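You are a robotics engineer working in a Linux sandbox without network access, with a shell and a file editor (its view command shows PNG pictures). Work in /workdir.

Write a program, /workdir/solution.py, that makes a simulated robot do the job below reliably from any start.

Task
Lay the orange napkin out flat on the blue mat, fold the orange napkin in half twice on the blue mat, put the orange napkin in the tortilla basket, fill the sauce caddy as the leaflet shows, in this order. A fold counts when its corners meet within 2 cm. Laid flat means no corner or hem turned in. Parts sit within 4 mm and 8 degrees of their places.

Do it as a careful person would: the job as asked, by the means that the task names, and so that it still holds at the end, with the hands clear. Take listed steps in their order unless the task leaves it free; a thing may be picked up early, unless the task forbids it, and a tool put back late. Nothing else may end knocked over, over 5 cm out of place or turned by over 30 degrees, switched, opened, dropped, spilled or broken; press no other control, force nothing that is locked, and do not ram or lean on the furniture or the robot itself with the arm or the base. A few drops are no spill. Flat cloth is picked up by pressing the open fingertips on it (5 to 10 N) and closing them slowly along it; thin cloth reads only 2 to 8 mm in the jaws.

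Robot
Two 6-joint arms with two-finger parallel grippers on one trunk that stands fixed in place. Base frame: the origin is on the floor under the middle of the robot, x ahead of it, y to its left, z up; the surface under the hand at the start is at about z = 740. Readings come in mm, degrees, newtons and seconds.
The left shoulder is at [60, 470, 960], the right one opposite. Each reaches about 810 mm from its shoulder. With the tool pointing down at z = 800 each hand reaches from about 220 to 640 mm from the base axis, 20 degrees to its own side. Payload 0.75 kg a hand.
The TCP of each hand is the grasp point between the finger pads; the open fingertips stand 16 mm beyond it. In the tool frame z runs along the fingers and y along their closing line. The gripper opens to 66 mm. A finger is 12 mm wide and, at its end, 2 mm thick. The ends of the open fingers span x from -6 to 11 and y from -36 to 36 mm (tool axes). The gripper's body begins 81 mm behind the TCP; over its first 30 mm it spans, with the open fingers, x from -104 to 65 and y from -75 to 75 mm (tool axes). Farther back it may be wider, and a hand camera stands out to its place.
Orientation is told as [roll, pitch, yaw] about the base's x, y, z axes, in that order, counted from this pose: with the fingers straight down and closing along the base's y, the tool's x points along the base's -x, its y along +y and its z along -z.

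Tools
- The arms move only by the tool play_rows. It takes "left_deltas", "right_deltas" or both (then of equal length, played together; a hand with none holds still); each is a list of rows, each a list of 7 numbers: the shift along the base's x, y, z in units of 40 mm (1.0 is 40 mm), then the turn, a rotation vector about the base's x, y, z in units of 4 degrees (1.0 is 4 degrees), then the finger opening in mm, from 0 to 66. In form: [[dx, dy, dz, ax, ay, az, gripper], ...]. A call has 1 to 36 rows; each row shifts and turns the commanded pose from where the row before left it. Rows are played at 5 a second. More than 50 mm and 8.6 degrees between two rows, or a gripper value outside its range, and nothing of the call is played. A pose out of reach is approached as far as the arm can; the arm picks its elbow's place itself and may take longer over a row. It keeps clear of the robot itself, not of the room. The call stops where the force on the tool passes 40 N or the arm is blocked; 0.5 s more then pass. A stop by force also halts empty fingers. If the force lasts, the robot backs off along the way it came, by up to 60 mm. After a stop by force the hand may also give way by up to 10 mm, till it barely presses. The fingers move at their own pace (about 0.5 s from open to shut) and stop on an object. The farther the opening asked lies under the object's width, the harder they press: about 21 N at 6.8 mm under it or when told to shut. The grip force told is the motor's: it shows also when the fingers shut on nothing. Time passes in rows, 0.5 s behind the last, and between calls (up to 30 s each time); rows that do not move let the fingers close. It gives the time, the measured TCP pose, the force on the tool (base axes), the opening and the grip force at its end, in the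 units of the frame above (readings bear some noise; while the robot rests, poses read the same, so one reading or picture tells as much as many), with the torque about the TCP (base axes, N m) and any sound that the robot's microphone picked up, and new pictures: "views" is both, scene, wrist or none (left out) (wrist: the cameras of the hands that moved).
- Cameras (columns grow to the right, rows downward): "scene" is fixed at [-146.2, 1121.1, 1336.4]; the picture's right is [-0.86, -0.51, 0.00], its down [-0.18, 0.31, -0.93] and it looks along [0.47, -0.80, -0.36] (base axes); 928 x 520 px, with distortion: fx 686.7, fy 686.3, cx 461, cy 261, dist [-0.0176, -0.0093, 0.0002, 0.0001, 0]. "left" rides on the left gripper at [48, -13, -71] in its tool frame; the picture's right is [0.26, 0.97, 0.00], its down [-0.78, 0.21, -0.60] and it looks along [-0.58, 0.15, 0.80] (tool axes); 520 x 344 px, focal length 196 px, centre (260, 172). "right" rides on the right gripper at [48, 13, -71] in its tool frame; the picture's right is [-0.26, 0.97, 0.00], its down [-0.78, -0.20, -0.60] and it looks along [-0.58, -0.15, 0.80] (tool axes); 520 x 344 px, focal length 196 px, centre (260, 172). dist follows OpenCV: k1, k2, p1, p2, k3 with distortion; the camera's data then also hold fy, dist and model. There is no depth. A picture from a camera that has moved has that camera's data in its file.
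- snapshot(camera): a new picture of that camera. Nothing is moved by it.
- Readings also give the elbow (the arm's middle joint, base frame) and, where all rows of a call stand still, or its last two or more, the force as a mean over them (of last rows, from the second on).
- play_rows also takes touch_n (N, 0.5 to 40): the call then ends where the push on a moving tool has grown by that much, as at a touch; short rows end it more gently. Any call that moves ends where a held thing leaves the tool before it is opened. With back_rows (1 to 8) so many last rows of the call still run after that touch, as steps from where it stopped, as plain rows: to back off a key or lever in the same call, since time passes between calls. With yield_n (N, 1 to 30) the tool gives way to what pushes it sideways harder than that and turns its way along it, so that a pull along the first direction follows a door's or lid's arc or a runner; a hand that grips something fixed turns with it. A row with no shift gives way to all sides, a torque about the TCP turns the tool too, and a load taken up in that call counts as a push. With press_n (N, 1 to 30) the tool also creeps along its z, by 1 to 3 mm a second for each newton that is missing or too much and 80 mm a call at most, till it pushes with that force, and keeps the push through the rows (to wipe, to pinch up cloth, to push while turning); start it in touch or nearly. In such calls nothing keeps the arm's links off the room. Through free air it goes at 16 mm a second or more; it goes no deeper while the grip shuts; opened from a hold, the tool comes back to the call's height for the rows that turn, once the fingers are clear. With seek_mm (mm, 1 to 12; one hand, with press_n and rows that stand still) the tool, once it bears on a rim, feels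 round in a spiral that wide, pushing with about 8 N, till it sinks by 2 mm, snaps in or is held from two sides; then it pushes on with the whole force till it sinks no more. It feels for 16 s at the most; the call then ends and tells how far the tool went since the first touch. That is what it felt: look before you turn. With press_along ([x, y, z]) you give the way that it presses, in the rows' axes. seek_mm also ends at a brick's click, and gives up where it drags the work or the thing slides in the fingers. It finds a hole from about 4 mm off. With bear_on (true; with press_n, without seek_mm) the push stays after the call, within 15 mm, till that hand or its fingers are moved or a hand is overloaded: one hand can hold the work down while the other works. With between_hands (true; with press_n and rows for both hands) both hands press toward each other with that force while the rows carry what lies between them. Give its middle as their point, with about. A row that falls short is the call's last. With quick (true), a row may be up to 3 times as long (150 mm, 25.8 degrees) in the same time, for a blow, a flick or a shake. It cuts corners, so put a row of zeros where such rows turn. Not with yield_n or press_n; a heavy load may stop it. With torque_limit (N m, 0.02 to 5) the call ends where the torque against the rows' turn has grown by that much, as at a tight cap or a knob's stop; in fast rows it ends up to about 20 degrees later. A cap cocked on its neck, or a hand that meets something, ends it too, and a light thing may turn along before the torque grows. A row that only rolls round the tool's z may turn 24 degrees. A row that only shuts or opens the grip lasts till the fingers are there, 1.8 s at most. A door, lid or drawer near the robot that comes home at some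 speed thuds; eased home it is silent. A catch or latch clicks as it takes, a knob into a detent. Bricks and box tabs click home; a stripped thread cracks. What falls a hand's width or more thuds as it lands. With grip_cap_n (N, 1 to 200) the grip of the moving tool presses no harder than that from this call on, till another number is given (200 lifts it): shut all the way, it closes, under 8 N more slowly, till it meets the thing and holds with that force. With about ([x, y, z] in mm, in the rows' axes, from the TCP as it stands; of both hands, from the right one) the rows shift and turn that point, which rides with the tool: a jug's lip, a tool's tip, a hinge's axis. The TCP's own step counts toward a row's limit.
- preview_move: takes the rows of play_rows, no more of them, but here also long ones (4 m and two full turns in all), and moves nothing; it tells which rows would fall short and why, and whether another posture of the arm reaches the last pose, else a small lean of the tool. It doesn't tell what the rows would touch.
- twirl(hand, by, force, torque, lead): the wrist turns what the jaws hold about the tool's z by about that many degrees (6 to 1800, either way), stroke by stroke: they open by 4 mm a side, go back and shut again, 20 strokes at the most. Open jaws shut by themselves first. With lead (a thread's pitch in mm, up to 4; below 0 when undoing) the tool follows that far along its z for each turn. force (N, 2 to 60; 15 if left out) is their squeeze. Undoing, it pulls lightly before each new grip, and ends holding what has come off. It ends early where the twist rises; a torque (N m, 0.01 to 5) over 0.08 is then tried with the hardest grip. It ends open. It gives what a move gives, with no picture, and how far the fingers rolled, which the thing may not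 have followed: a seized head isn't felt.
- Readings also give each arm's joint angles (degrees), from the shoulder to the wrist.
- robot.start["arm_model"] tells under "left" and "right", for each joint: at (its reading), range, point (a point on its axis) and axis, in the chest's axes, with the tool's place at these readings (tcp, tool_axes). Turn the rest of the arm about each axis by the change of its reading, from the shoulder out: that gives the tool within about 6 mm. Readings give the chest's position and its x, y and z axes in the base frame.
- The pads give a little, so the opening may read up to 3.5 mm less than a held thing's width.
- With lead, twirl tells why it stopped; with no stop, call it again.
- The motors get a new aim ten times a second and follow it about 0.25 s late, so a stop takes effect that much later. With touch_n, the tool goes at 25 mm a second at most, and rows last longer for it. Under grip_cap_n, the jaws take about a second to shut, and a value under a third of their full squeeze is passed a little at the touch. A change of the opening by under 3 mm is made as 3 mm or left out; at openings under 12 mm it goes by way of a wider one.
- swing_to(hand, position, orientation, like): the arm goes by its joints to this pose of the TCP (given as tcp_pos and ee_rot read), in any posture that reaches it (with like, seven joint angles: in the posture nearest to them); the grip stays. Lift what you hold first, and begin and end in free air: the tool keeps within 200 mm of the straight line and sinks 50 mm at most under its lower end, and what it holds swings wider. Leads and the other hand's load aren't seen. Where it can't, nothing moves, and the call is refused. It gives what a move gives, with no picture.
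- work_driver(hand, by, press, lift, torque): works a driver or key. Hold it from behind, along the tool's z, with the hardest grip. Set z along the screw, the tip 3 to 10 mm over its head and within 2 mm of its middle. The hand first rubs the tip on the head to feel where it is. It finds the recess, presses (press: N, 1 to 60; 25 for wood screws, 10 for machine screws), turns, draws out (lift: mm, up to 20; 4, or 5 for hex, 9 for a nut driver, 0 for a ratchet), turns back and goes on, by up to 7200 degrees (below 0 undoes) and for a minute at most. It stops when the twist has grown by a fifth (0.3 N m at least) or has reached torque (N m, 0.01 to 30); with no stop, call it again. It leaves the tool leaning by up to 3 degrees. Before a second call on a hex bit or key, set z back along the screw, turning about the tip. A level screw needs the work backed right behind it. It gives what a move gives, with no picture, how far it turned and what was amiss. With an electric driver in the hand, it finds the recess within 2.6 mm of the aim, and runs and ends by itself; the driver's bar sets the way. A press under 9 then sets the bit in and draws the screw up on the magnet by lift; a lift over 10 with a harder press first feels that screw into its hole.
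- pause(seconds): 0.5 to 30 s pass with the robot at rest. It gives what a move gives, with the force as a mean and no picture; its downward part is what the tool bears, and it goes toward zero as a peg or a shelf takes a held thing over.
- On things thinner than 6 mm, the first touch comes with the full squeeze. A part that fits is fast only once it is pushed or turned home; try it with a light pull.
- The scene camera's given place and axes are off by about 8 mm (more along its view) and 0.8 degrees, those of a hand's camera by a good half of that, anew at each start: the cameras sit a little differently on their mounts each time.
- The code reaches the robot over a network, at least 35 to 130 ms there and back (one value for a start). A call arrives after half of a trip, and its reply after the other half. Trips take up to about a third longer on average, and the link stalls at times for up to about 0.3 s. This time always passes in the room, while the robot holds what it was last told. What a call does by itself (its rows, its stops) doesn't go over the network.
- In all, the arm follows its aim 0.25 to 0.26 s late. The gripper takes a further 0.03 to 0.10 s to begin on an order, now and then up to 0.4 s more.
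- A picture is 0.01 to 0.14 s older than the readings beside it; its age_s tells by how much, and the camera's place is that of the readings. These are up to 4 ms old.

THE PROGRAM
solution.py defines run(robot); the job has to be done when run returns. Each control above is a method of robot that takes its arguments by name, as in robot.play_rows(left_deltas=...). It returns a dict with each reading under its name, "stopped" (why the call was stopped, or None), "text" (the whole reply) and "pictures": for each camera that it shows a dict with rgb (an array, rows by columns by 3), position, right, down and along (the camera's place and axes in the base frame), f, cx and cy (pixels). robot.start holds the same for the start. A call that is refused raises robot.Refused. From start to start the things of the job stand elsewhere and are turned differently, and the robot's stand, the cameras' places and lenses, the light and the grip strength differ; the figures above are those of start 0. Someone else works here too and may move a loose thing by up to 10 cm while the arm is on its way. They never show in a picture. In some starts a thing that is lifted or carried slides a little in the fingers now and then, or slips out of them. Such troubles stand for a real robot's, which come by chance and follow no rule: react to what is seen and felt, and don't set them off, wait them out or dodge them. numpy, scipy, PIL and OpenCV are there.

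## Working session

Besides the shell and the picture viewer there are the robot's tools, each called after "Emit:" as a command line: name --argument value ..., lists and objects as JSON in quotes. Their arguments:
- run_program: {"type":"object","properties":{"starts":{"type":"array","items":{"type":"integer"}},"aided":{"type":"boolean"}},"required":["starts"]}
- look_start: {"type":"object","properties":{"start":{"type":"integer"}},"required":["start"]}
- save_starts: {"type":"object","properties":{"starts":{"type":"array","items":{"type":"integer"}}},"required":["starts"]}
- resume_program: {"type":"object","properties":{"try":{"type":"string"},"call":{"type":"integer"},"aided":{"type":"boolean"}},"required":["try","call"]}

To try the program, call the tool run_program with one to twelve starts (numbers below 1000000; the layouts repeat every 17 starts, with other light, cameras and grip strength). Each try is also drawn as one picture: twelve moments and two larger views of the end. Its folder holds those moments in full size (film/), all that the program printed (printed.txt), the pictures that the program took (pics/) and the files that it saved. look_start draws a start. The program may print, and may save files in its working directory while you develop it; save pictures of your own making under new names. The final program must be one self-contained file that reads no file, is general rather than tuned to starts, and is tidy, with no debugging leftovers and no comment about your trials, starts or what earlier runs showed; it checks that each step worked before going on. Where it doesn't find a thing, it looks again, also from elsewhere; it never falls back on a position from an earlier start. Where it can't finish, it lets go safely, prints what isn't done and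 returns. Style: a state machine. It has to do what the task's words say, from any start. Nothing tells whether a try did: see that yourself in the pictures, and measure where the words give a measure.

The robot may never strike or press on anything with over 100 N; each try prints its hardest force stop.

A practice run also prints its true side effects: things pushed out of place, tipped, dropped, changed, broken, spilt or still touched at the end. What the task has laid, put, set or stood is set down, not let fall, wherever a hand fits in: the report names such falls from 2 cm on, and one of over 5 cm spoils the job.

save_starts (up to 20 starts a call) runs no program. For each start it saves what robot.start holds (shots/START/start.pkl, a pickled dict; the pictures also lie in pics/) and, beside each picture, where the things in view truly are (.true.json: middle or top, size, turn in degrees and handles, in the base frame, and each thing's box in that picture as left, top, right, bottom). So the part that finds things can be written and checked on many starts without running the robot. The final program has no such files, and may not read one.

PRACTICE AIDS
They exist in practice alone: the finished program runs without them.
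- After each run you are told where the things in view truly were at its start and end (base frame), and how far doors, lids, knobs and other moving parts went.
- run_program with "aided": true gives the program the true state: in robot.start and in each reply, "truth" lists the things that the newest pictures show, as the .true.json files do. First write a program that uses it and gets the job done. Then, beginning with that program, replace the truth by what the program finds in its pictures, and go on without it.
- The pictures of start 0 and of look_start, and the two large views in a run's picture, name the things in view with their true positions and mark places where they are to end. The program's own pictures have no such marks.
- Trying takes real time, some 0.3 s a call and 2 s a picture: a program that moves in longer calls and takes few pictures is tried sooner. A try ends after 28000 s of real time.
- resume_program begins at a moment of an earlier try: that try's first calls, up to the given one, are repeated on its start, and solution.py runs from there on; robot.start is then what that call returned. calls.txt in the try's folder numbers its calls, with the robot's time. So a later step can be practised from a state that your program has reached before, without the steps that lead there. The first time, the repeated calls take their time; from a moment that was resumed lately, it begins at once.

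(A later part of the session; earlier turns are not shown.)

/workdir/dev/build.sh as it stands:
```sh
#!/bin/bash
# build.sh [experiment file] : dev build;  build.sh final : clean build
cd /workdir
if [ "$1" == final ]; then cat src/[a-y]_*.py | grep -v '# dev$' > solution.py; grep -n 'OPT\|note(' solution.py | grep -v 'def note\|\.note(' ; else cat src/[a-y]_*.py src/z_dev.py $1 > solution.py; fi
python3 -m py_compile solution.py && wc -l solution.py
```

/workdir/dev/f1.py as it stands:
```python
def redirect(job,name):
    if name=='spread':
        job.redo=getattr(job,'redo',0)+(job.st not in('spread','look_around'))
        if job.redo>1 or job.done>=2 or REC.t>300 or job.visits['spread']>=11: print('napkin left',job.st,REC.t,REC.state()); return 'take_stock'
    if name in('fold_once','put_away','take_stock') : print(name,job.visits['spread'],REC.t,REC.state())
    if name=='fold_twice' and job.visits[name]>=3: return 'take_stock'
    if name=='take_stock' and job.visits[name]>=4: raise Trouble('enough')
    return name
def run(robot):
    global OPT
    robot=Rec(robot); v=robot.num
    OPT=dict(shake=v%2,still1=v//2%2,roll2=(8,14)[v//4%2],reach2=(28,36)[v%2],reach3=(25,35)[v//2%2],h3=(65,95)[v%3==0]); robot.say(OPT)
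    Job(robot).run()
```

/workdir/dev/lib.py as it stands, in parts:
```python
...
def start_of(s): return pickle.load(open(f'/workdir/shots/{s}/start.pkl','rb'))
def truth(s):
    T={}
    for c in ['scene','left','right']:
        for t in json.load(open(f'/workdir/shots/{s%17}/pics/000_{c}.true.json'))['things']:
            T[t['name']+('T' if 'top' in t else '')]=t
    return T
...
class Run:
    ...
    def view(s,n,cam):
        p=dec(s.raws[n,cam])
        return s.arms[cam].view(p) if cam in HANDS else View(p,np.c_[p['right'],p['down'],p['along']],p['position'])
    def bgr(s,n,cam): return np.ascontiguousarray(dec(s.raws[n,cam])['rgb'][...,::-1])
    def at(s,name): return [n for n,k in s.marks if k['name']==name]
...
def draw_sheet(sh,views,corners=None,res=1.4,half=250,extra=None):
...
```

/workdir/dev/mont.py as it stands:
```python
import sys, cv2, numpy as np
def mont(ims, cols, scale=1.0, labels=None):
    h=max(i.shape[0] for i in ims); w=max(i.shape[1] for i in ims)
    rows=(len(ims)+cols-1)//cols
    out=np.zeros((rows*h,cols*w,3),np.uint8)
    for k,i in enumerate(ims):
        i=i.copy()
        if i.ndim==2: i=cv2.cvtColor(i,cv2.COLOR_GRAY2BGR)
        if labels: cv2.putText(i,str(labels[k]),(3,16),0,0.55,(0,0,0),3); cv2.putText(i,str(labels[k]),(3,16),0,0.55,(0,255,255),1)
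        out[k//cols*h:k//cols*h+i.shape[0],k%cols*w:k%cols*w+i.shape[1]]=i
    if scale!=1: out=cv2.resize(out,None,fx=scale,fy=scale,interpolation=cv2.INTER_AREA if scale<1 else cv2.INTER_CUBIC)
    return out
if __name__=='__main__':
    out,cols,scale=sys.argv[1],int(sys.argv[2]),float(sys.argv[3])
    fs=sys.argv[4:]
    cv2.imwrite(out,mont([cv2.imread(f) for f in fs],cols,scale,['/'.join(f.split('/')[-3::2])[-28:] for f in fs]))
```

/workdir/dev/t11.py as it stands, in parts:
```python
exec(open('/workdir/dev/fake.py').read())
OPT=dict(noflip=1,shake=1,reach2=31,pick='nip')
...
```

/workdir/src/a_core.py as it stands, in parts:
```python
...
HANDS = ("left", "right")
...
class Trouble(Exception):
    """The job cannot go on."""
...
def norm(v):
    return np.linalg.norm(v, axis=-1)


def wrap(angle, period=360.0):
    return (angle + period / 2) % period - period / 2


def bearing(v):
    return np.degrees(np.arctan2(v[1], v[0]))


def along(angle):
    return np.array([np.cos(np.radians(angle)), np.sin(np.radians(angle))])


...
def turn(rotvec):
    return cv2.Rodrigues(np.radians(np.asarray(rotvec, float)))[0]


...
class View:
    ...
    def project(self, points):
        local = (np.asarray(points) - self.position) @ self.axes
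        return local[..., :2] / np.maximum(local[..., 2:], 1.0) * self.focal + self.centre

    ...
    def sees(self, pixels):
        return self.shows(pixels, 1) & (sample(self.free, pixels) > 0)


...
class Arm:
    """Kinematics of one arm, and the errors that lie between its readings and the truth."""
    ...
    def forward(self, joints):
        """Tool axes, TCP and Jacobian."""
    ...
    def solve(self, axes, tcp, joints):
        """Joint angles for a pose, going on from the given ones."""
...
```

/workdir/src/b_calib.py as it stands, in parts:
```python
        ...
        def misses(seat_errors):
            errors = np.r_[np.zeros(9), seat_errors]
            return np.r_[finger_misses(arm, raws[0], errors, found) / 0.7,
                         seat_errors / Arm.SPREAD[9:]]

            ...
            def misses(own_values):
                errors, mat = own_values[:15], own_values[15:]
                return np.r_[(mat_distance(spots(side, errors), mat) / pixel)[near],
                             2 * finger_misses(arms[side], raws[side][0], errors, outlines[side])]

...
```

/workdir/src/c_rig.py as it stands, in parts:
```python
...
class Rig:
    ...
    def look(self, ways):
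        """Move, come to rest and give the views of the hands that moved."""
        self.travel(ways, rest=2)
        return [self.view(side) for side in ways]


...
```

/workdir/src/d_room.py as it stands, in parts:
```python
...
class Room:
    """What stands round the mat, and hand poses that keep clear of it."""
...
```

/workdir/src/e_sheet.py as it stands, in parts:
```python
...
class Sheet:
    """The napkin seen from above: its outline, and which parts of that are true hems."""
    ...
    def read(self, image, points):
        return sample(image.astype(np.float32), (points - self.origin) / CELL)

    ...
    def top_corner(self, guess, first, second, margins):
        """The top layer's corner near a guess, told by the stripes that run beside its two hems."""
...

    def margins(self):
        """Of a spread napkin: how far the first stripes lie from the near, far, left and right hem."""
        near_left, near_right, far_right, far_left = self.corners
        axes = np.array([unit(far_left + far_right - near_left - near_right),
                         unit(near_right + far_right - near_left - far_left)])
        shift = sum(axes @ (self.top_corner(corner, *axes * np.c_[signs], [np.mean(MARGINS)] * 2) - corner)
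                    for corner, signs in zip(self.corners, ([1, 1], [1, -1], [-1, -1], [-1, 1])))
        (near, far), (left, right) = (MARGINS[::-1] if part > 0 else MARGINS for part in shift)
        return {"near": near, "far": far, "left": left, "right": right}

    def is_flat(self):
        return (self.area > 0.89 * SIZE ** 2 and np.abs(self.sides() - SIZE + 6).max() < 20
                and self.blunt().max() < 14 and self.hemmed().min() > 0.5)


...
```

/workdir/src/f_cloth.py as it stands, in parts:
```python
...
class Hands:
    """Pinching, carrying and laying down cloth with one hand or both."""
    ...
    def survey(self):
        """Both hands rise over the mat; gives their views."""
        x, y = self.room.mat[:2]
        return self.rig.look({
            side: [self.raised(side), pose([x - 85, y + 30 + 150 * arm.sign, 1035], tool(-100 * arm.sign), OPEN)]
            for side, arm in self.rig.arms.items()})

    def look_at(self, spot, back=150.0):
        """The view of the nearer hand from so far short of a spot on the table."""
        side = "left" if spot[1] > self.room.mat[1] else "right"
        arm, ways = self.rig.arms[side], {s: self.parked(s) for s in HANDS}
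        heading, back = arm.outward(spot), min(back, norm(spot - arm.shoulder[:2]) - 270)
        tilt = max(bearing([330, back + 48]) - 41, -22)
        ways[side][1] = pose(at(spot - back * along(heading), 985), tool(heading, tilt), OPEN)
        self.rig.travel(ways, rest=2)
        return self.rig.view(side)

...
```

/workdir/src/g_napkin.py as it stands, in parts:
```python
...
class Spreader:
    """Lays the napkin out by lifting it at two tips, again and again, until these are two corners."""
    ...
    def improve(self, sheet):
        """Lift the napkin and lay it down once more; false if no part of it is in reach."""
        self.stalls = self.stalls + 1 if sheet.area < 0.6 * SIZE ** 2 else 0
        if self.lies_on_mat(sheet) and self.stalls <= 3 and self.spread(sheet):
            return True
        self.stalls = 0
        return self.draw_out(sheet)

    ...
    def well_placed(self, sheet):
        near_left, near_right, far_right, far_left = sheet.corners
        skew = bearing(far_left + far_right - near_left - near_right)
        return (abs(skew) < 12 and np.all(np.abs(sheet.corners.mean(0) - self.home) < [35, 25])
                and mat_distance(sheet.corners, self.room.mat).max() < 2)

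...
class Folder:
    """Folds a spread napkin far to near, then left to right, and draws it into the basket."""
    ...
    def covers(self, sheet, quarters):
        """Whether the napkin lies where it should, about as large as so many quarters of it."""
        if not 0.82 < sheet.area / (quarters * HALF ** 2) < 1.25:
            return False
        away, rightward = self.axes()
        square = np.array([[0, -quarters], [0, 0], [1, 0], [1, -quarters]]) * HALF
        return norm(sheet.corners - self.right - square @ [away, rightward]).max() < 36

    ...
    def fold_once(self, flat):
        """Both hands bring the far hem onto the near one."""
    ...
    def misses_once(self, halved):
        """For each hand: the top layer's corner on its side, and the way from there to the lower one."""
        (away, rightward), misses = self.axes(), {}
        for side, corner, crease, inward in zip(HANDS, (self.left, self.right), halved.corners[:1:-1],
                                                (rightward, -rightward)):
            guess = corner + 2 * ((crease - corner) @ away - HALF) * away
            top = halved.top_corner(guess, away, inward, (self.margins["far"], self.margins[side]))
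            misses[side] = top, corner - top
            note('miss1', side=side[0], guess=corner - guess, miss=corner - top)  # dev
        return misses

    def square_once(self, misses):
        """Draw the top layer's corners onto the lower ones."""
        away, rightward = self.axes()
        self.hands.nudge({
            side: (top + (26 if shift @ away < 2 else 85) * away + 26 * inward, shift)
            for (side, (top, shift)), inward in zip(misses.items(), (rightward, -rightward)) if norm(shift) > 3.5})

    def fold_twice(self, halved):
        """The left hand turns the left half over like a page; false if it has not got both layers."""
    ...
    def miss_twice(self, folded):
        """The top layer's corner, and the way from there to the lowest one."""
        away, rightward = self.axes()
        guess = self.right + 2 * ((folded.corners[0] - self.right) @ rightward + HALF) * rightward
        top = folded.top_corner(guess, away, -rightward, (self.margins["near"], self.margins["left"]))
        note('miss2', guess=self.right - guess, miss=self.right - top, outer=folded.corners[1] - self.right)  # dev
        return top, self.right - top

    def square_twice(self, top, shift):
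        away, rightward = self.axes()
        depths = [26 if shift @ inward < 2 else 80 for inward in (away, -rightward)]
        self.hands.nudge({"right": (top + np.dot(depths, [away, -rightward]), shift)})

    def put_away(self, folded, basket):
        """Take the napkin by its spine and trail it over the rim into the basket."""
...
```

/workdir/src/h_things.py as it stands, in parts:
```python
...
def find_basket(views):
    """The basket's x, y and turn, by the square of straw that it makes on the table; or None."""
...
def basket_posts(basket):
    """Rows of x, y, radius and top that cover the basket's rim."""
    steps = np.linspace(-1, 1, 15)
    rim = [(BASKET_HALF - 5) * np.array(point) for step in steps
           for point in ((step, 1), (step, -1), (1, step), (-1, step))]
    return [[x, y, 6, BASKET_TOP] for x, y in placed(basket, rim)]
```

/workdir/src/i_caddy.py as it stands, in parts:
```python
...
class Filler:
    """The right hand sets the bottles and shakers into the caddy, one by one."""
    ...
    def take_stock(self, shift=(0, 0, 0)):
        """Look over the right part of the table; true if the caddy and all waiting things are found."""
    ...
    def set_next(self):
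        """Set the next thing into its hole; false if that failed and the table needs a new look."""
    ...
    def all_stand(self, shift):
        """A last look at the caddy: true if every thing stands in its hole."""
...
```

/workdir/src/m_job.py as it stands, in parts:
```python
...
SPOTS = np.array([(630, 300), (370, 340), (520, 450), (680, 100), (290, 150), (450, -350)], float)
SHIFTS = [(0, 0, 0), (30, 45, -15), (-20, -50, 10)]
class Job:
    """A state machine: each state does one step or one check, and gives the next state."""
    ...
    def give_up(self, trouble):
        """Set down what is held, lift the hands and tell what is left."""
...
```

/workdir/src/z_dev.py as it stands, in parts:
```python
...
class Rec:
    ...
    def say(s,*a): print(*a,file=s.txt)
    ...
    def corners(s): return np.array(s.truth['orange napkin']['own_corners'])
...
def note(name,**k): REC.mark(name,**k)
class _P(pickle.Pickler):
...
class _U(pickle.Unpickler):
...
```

```bash
cd /workdir; cat > dev/fake.py <<'EOF'
"a kinematic stand-in that only checks that the code runs"
exec(open('/workdir/dev/lib.py').read())
exec(open('/workdir/src/z_dev.py').read())
from scipy.spatial.transform import Rotation as Rot
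class Fake:
    class Refused(Exception): pass
    def __init__(s,st):
        s.start=st; s.r={k:v for k,v in st.items() if k!='pictures'}; s.a={h:Arm(h,st) for h in HANDS}; s.t=0; s.pics=st['pictures']; s.least=1.5
    def play_rows(s,**k):
        n=0
        for h in HANDS:
            if h+'_deltas' not in k: continue
            a=s.a[h]; R,p,q=a.read_axes,a.read_tcp,a.joints; rows=k[h+'_deltas']; assert 1<=len(rows)<=36 and n in(0,len(rows)); n=len(rows)
            for row in rows:
                f=3 if k.get('quick') else 1
                assert norm(row[:3])*40<=50*f and norm(row[3:6])*4<=8.6*f and 0<=row[6]<=66,row
                p=p+40*np.array(row[:3]); R=turn(4*np.array(row[3:6]))@R; q=a.solve(R,p,q)
                if norm(a.forward(q)[1]-p)>3 or (q<a.limits[:,0]).any() or (q>a.limits[:,1]).any(): REC.say('   unreachable',h,p,q)
            J=np.zeros(7); J[Arm.JOINTS]=q
            s.r.update({h+'_tcp_pos':p,h+'_ee_rot':Rot.from_matrix(R@np.diag([-1.,1,-1])).as_euler('xyz',degrees=True),h+'_joint angles':J,h+'_gripper_width':max(row[6],s.least),h+'_finger_force':21}); a.note(s.r)
        s.t+=n*.2+.5; return dict(s.r,t=round(s.t,1),stopped=None,text='',pictures={})
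    def snapshot(s,camera): return dict(pictures={camera:dict(s.pics[camera],rgb=s.pics[camera]['rgb'])},text='')
Arm.needed_lead=lambda s,j: np.zeros(6)
def fake(num,mat):
    os.makedirs('/workdir/tmp/x_start0',exist_ok=True); os.chdir('/workdir/tmp/x_start0')
    robot=Rec(Fake(start_of(num%17))); job=Job(robot); job.hands=Hands(job.rig,Room(job.rig.arms,mat)); job.spreader,job.filler=Spreader(job.hands),Filler(job.hands)
    T=truth(num)
    for k,t in T.items():
        if 'bottle' in k or 'shaker' in k: job.hands.room.posts[k]=[[*t['centre'][:2],18,t['foot_top_z'][1]]]
    b=T['tortilla basket']; job.basket=np.array([*b['centre'][:2],wrap(b['yaw'],90)]); job.hands.room.posts['basket']=basket_posts(job.basket)
    job.hands.room.leaflet=(mat[:2]+[200,-300],along(90))
    globals()['JOB']=job; job.st='x'
    return job
def sheet_at(r,n,**k):
    V=[r.view(*x) for x in r.raws if n-1<=x[0]<=n and x[1] in HANDS]; return Sheet(V,r.mat,half=300)
EOF
cat > dev/t12.py <<'EOF'
exec(open('/workdir/dev/fake.py').read())
OPT=dict(shake=1,still1=1,roll2=8,reach2=28,reach3=25,h3=65)
r=Run('020_start8'); flat=sheet_at(r,r.at('look')[1]); half=sheet_at(r,r.at('f1')[0]); half2=sheet_at(r,r.at('f1j')[0]); r3=Run('023_start8'); fold=sheet_at(r3,r3.at('f2')[0])
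job=fake(8,r.mat); H=job.hands; H.survey(); print(flat.is_flat(),job.spreader.well_placed(flat),flat.margins())
F=Folder(H,flat); print(F.fold_once(flat)); F.left,F.right=np.array([309,136.])+[0,3],np.array([316,-159.])
for h in (half,half2):
    print(F.covers(h,2),F.misses_once(h))
F.square_once(F.misses_once(half2)); H.survey()
print(F.fold_twice(half)); H.survey()
import copy
f2=copy.copy(fold); f2.corners; f2.__dict__['corners']=fold.corners-[0,146]; f2.origin=fold.origin-[0,146]; f2.outline=fold.outline-[0,146]
print(F.covers(f2,1)); m=F.miss_twice(f2); print(m); F.square_twice(*m); H.survey()
H.look_at(job.basket[:2]); print(F.put_away(f2,job.basket)); H.look_at(job.basket[:2],0)
for sp in SPOTS: H.look_at(sp)
r=Run('018_start3')
for n in r.at('look'):
    H.survey(); print(job.spreader.improve(sheet_at(r,n)))
EOF
time python3 dev/t12.py; grep -v "^[0-9]" tmp/x_start0/dev.txt | cut -c1-170 | head -70
```

```text
True False {'near': 23.0, 'far': 35.0, 'left': 35.0, 'right': 23.0}
True
True {'left': (array([300.3, 141.6]), array([ 8.7, -2.6])), 'right': (array([ 293.4, -152.7]), array([22.6, -6.3]))}
True {'left': (array([285.2, 141.6]), array([23.8, -2.6])), 'right': (array([ 279.9, -153.1]), array([36.1, -5.9]))}
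True
True
(array([ 310.7, -113.3]), array([  5.3, -45.7]))
True
True
True
True
True
True
True
True
== pinch l=(1.5,36,'S') r=(1.5,36,'S') 
   miss {'l': [0.0, -0.0, 14.2], 'r': [0.0, 0.0, 13.7]}
== mid1 l=None r=None 
== over1  
== miss1 side=l guess=[12.2,0.3] miss=[8.7,-2.6] 
== miss1 side=r guess=[26.1,0.6] miss=[22.6,-6.3] 
== miss1 side=l guess=[20.2,0.5] miss=[23.8,-2.6] 
== miss1 side=r guess=[30.1,0.7] miss=[36.1,-5.9] 
== miss1 side=l guess=[20.2,0.5] miss=[23.8,-2.6] 
== miss1 side=r guess=[30.1,0.7] miss=[36.1,-5.9] 
== nudged l=[24.0,-3.0] r=[36.0,-6.0] 
== pinch l=(1.5,39,'S') 
   miss {'l': [-0.0, 0.0, 7.3]}
== mid2 behind=0.0 w=1.5 
== over2  
== miss2 guess=[1.0,-42.4] miss=[5.3,-45.7] outer=[-24.1,5.5] 
== nudged r=[5.0,-46.0] 
== pinch l=(1.5,36,'S') 
   miss {'l': [-0.0, 0.0, 12.4]}
== mid3 w=1.5 
== over3  
== two a=[547.8,109.9] b=[434.1,-59.2] hem=68.0 psi=32.2 edge=False way=1 
== pinch l=(1.5,46,'N') r=(1.5,46,'N') 
   miss {'l': [-0.0, 0.0, 13.9], 'r': [-0.0, -0.0, 11.6]}
== taut span=262.0 
== two a=[352.9,49.3] b=[451.1,-177.3] hem=186.0 psi=-24.1 edge=True way=1 
== pinch l=(1.5,38,'E') r=(1.5,38,'E') 
   miss {'l': [-0.0, 0.0, 10.1], 'r': [-0.0, -0.0, 9.0]}
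== taut span=270.0 
== two a=[386.1,53.5] b=[464.0,-156.7] hem=196.0 psi=-21.3 edge=False way=1 
== pinch l=(1.5,46,'N') r=(1.5,46,'N') 
   miss {'l': [-0.0, 0.0, 10.6], 'r': [-0.0, -0.0, 9.9]}
== taut span=262.0 
== one side=right xy=[460.8,-155.9] 
== pinch r=(1.5,46,'N') 
   miss {'r': [-0.0, -0.0, 9.9]}
== two a=[328.0,80.8] b=[326.0,-140.7] hem=244.0 psi=0.4 edge=True way=1 
== pinch l=(1.5,38,'E') r=(1.5,38,'E') 
   miss {'l': [-0.0, 0.0, 8.5], 'r': [-0.0, -0.0, 6.8]}
== taut span=270.0 
== two a=[299.6,-118.5] b=[557.1,-103.5] hem=298.0 psi=-93.3 edge=False way=1 
   !! gap arms 7 room 37
== pinch l=(1.5,46,'N') r=(1.5,46,'N') 
   miss {'l': [-0.0, 0.0, 15.2], 'r': [-0.0, -0.0, 14.4]}
== taut span=262.0 
== two a=[288.7,-123.0] b=[529.1,-143.4] hem=272.0 psi=-84.7 edge=True way=1 
== pinch l=(1.5,38,'E') r=(1.5,38,'E') 
   miss {'l': [-0.0, 0.0, 15.2], 'r': [-0.0, -0.0, 12.5]}
   !! gap arms 12 room 107
== taut span=270.0 
real	0m8.120s
user	0m7.995s
sys	0m0.154s
```

```bash
cd /workdir; cat > dev/t13.py <<'EOF'
exec(open('/workdir/dev/fake.py').read())
I=[];L=[]
def V(r,n): return [r.view(*x) for x in r.raws if n-1<=x[0]<=n and x[1] in HANDS]
r=Run('020_start8')
for nm,i in (('look',1),('f1',0),('f1j',0)):
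    n=r.at(nm)[i]; v=V(r,n); sh=Sheet(v,r.mat,half=300); c=sh.corners
    if nm=='look': m=sh.margins(); ex=[sh.top_corner(c[k],np.array([a,0.]),np.array([0.,b]),(m[p],m[q])) for k,a,b,p,q in((0,1,-1,'near','left'),(1,1,1,'near','right'),(2,-1,1,'far','right'),(3,-1,-1,'far','left'))]
    else: ex=[sh.top_corner(c[k],np.array([1,0.]),np.array([0.,b]),(m['far'],m[q])) for k,b,q in((0,-1,'left'),(1,1,'right'))]
    print(c.round().tolist(),np.round(ex).tolist(),r.corners[n].round().tolist())
    I.append(draw_sheet(sh,v,r.corners[n],res=0.8,half=185,extra=ex)); L.append(nm)
cv2.imwrite('/workdir/tmp/a.png',mont(I,3,1,L))
EOF
python3 dev/t13.py
```

```text
[[299.0, 144.0], [295.0, -153.0], [594.0, -154.0], [597.0, 137.0]] [[299.0, 145.0], [294.0, -151.0], [592.0, -153.0], [596.0, 139.0]] [[591.0, 133.0, 747.0], [298.0, 141.0, 743.0], [297.0, -153.0, 750.0], [591.0, -157.0, 743.0]]
[[304.0, 142.0], [304.0, -157.0], [449.0, -158.0], [449.0, 139.0]] [[300.0, 142.0], [293.0, -152.0]] [[305.0, 137.0, 743.0], [309.0, 136.0, 743.0], [316.0, -159.0, 750.0], [317.0, -146.0, 753.0]]
[[290.0, 142.0], [288.0, -157.0], [447.0, -157.0], [445.0, 140.0]] [[285.0, 142.0], [280.0, -153.0]] [[290.0, 136.0, 743.0], [309.0, 136.0, 743.0], [316.0, -159.0, 747.0], [301.0, -147.0, 751.0]]
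```

View /workdir/tmp/a.png

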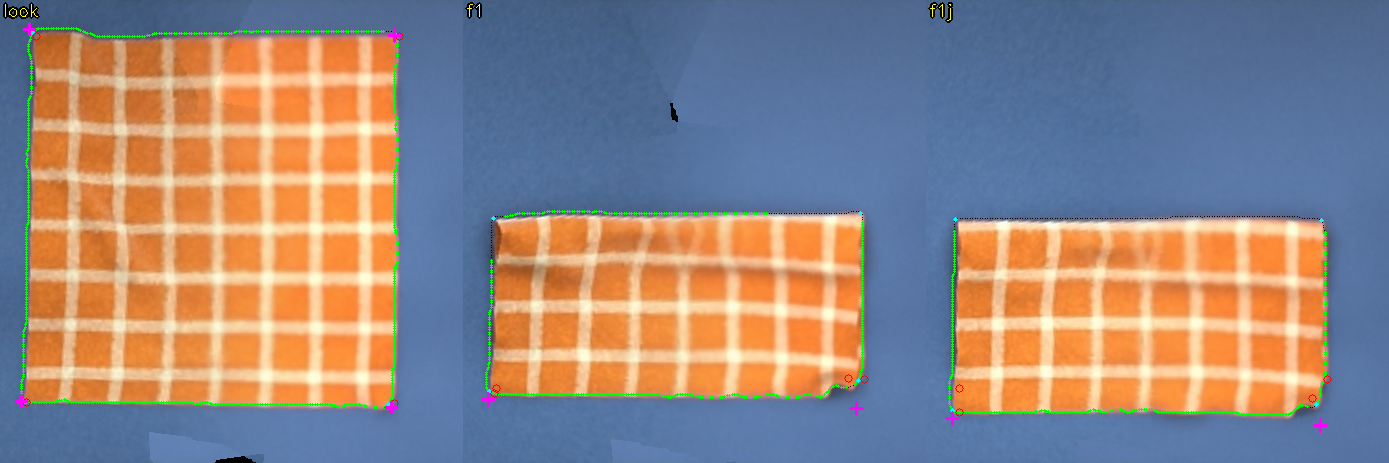

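```bash
cd /workdir; python3 - <<'EOF'
def sub(f,a,b,n=1):
    s=open(f).read(); assert s.count(a)>=1,(f,a); open(f,'w').write(s.replace(a,b) if n==0 else s.replace(a,b,n))
E='/workdir/src/e_sheet.py'
sub(E,'''    def margins(self):''','''    def within(self, point, number, first, second):
        """The point, moved in as far as it lies beyond the two sides that meet at that corner."""
        return point + np.maximum((self.corners[number] - point) @ np.c_[first, second], 0) @ [first, second]

    def margins(self):''')
G='/workdir/src/g_napkin.py'
sub(G,'''            misses[side] = top, corner - top
''','''            top = halved.within(top, HANDS.index(side), away, inward)
            misses[side] = top, corner - top
''')
sub(G,'''        note('miss2',''','''        top = folded.within(top, 1, away, -rightward)
        note('miss2',''')
EOF
cat > dev/t14.py <<'EOF'
exec(open('/workdir/dev/lib.py').read())
I=[];L=[]
for s in (0,6,15,1,2,3,4,5,7,12,13,14):
    r=Run(f'018_start{s}'); b=truth(s)['tortilla basket']
    for nm in ('end','heap'):
        for n in r.at(nm)[:1]:
            v=r.view(n,'left'); f=find_basket([v]); print(s,nm,None if f is None else (f-[*b['centre'][:2],wrap(b['yaw'],90)]).round(1), v.sees(v.project(np.array(basket_posts(np.array([*b['centre'][:2],b['yaw']])))[:,[0,1,3]])).mean().round(2))
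            if nm=='end': I.append(r.bgr(n,'left')); L.append(str(s))
cv2.imwrite('/workdir/tmp/a.png',mont(I,3,1,L))
EOF
python3 dev/t14.py
```

```text
0 end [-2.  2.  0.] 0.83
0 heap None 0.48
6 end [-4. -2. -1.] 0.82
6 heap [-4.  2. -1.] 0.57
15 end [0. 3. 1.] 0.8
15 heap None 0.42
1 heap [ 7. -2.  0.] 0.48
2 heap [-1.  0. -1.] 0.53
3 heap [ 5. -2. -1.] 0.52
4 heap [-1.  9.  1.] 0.45
5 heap [ 1.  2. -1.] 0.47
7 heap [-6.  2. -1.] 0.47
12 heap None 0.47
13 heap [-3.  0. -1.] 0.5
14 heap [ 9. -3.  0.] 0.43
```

View /workdir/tmp/a.png

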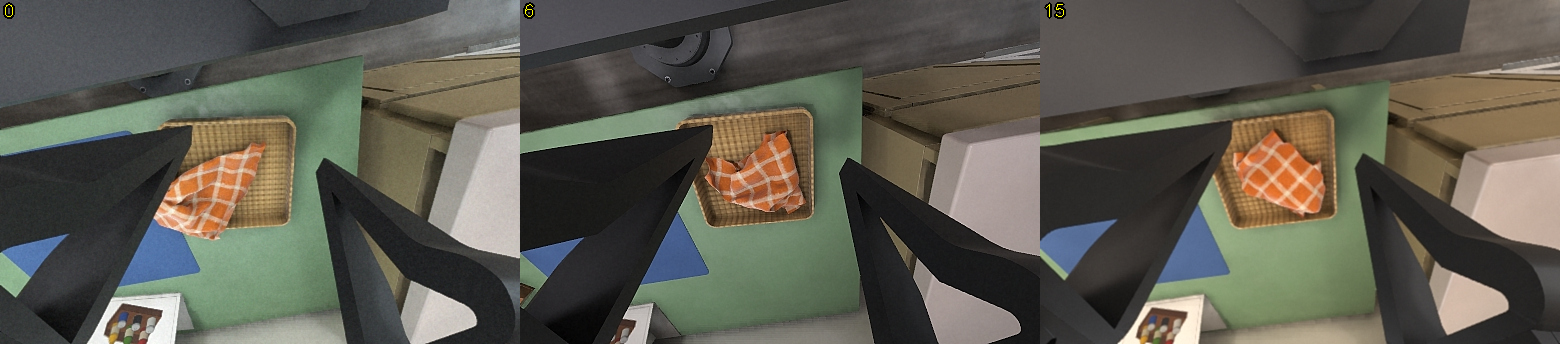

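```bash
cd /workdir; python3 - <<'EOF'
def sub(f,a,b,n=1):
    s=open(f).read(); assert s.count(a)>=1,(f,a); open(f,'w').write(s.replace(a,b) if n==0 else s.replace(a,b,n))
sub('/workdir/src/f_cloth.py','tilt = max(bearing([330, back + 48]) - 41, -22)','tilt = bearing([330, back + 48]) - 18')
EOF
cat > dev/t15.py <<'EOF'
exec(open('/workdir/dev/fake.py').read())
OPT=dict(shake=1,still1=1,roll2=8,reach2=28,reach3=25,h3=65)
r=Run('024_start0'); job=fake(0,r.mat); H=job.hands; F=job.filler
for sp in SPOTS: H.look_at(sp)
H.look_at(job.basket[:2],0)
# caddy code with the true places and stand-ins for the eyes
T=truth(0); c=T['sauce caddy']; job.robot._r.least=35
ks=[x for x in r.raws if x[1]=='right'][6:10]; V=[r.view(*x) for x in ks]; it=iter(V); look=job.rig.look
job.rig.look=lambda w:(look(w),[next(it)])[1]
print(F.take_stock(),F.caddy,F.places); job.rig.look=look
fs=find_standing
def find_standing(v,c,n,lo,hi,taken=()): fs(v,c,n,lo,hi); return [(np.array(lo)+hi)/2]
fc=fit_caddy
def fit_caddy(v,c,e): fc(v,c,e); return c,99
job.st='fill'
b=io.BytesIO(); del job.rig.look; _P(b).dump(job); print(len(b.getvalue())); j2=_U(io.BytesIO(b.getvalue())).load(); print(j2.filler.places.keys(), j2.filler.rig is j2.rig)
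while F.waiting: print(F.waiting[0],F.set_next(),REC.t)
print(F.all_stand(SHIFTS[0])); job.give_up(Trouble('x'))
EOF
time python3 dev/t15.py; grep -v "^[0-9]" tmp/x_start0/dev.txt | cut -c1-170 | head -30;  grep -v "^[0-9]" tmp/x_start0/dev.txt | grep '!!\|unreach\|miss'; dev/build.sh dev/f1.py
```

```text
True [ 511.8 -437.6  266.9] {'red bottle': array([ 379.6, -509.4]), 'green bottle': array([ 385. , -273.2]), 'yellow bottle': array([ 341. , -440.8]), 'salt shaker': array([ 288.6, -269.2]), 'pepper shaker': array([ 274.6, -352.2]), 'chili shaker': array([ 449.4, -277. ])}
12794
dict_keys(['red bottle', 'green bottle', 'yellow bottle', 'salt shaker', 'pepper shaker', 'chili shaker']) True
red bottle True 54.5
green bottle True 80.7
yellow bottle True 105.1
salt shaker True 140.4
pepper shaker True 166.2
chili shaker True 191.6
True
Stopped: x. Not done: lay the napkin out flat; fold the napkin in half twice; put the napkin in the basket; fill the sauce caddy.
== stock caddy=[511.8,-437.6,266.9] places={'red':[380.0,-509.0],'gre':[385.0,-273.0],'yel':[341.0,-441.0],'sal':[289.0,-269.0],'pep':[275.0,-352.0],'chi':[449.0,-277.0]}
== plan k=redbottle best=[7.6,8.0,3.0,1.4] 
== pre k=redbottle d=[0.0,0.0] 
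   !! gap arms 636 room -5
   !! gap arms 653 room -5
   !! gap arms 654 room -5
== gripped w=35 offset=[15.6,0.0,44.4] 
   !! gap arms 633 room -5
== slide shift=[-11.1,-0.0,-5.0] pitch=-14.6 
== sight d=[0.0,0.0,0.0] n=99 
== slide shift=[16.6,-0.0,-7.7] pitch=11.0 
== foot d=[0.4,-0.1,0.0] 
== sight d=[0.0,0.0,0.0] n=99 
== peck tried=[-0.0,0.0] 
== sunk z=737.0 lags=[0.0,0.0,0.0,0.0,0.0,0.0,0.0,0.0,0.0] 
   !! gap arms 510 room -1
== seated k=redbottle d=[0.0,0.0] 
== plan k=greenbottle best=[10.6,8.0,11.2,23.7] 
== pre k=greenbottle d=[0.0,0.0] 
   !! gap arms 392 room -5
   !! gap arms 417 room -5
   !! gap arms 420 room -5
== gripped w=35 offset=[9.1,0.0,45.3] 
   !! gap arms 380 room -12
== slide shift=[-10.3,0.0,-11.3] pitch=0.4 
== sight d=[0.0,0.0,0.0] n=99 
== slide shift=[15.1,-0.0,-15.7] pitch=11.5 
== foot d=[0.0,-0.6,-0.0] 
== sight d=[0.0,0.0,0.0] n=99 
== peck tried=[0.0,-0.0] 
   !! gap arms 636 room -5
   !! gap arms 653 room -5
   !! gap arms 654 room -5
   !! gap arms 633 room -5
   !! gap arms 510 room -1
   !! gap arms 392 room -5
   !! gap arms 417 room -5
   !! gap arms 420 room -5
   !! gap arms 380 room -12
   !! gap arms 563 room -5
   !! gap arms 578 room -7
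   !! gap arms 596 room -7
   !! gap arms 598 room -7
   !! gap arms 574 room -7
   !! gap arms 617 room -7
   !! gap arms 502 room -15
   !! gap arms 527 room -15
   !! gap arms 602 room -3
2326 solution.py
real	0m10.953s
user	0m10.327s
sys	0m0.435s
```

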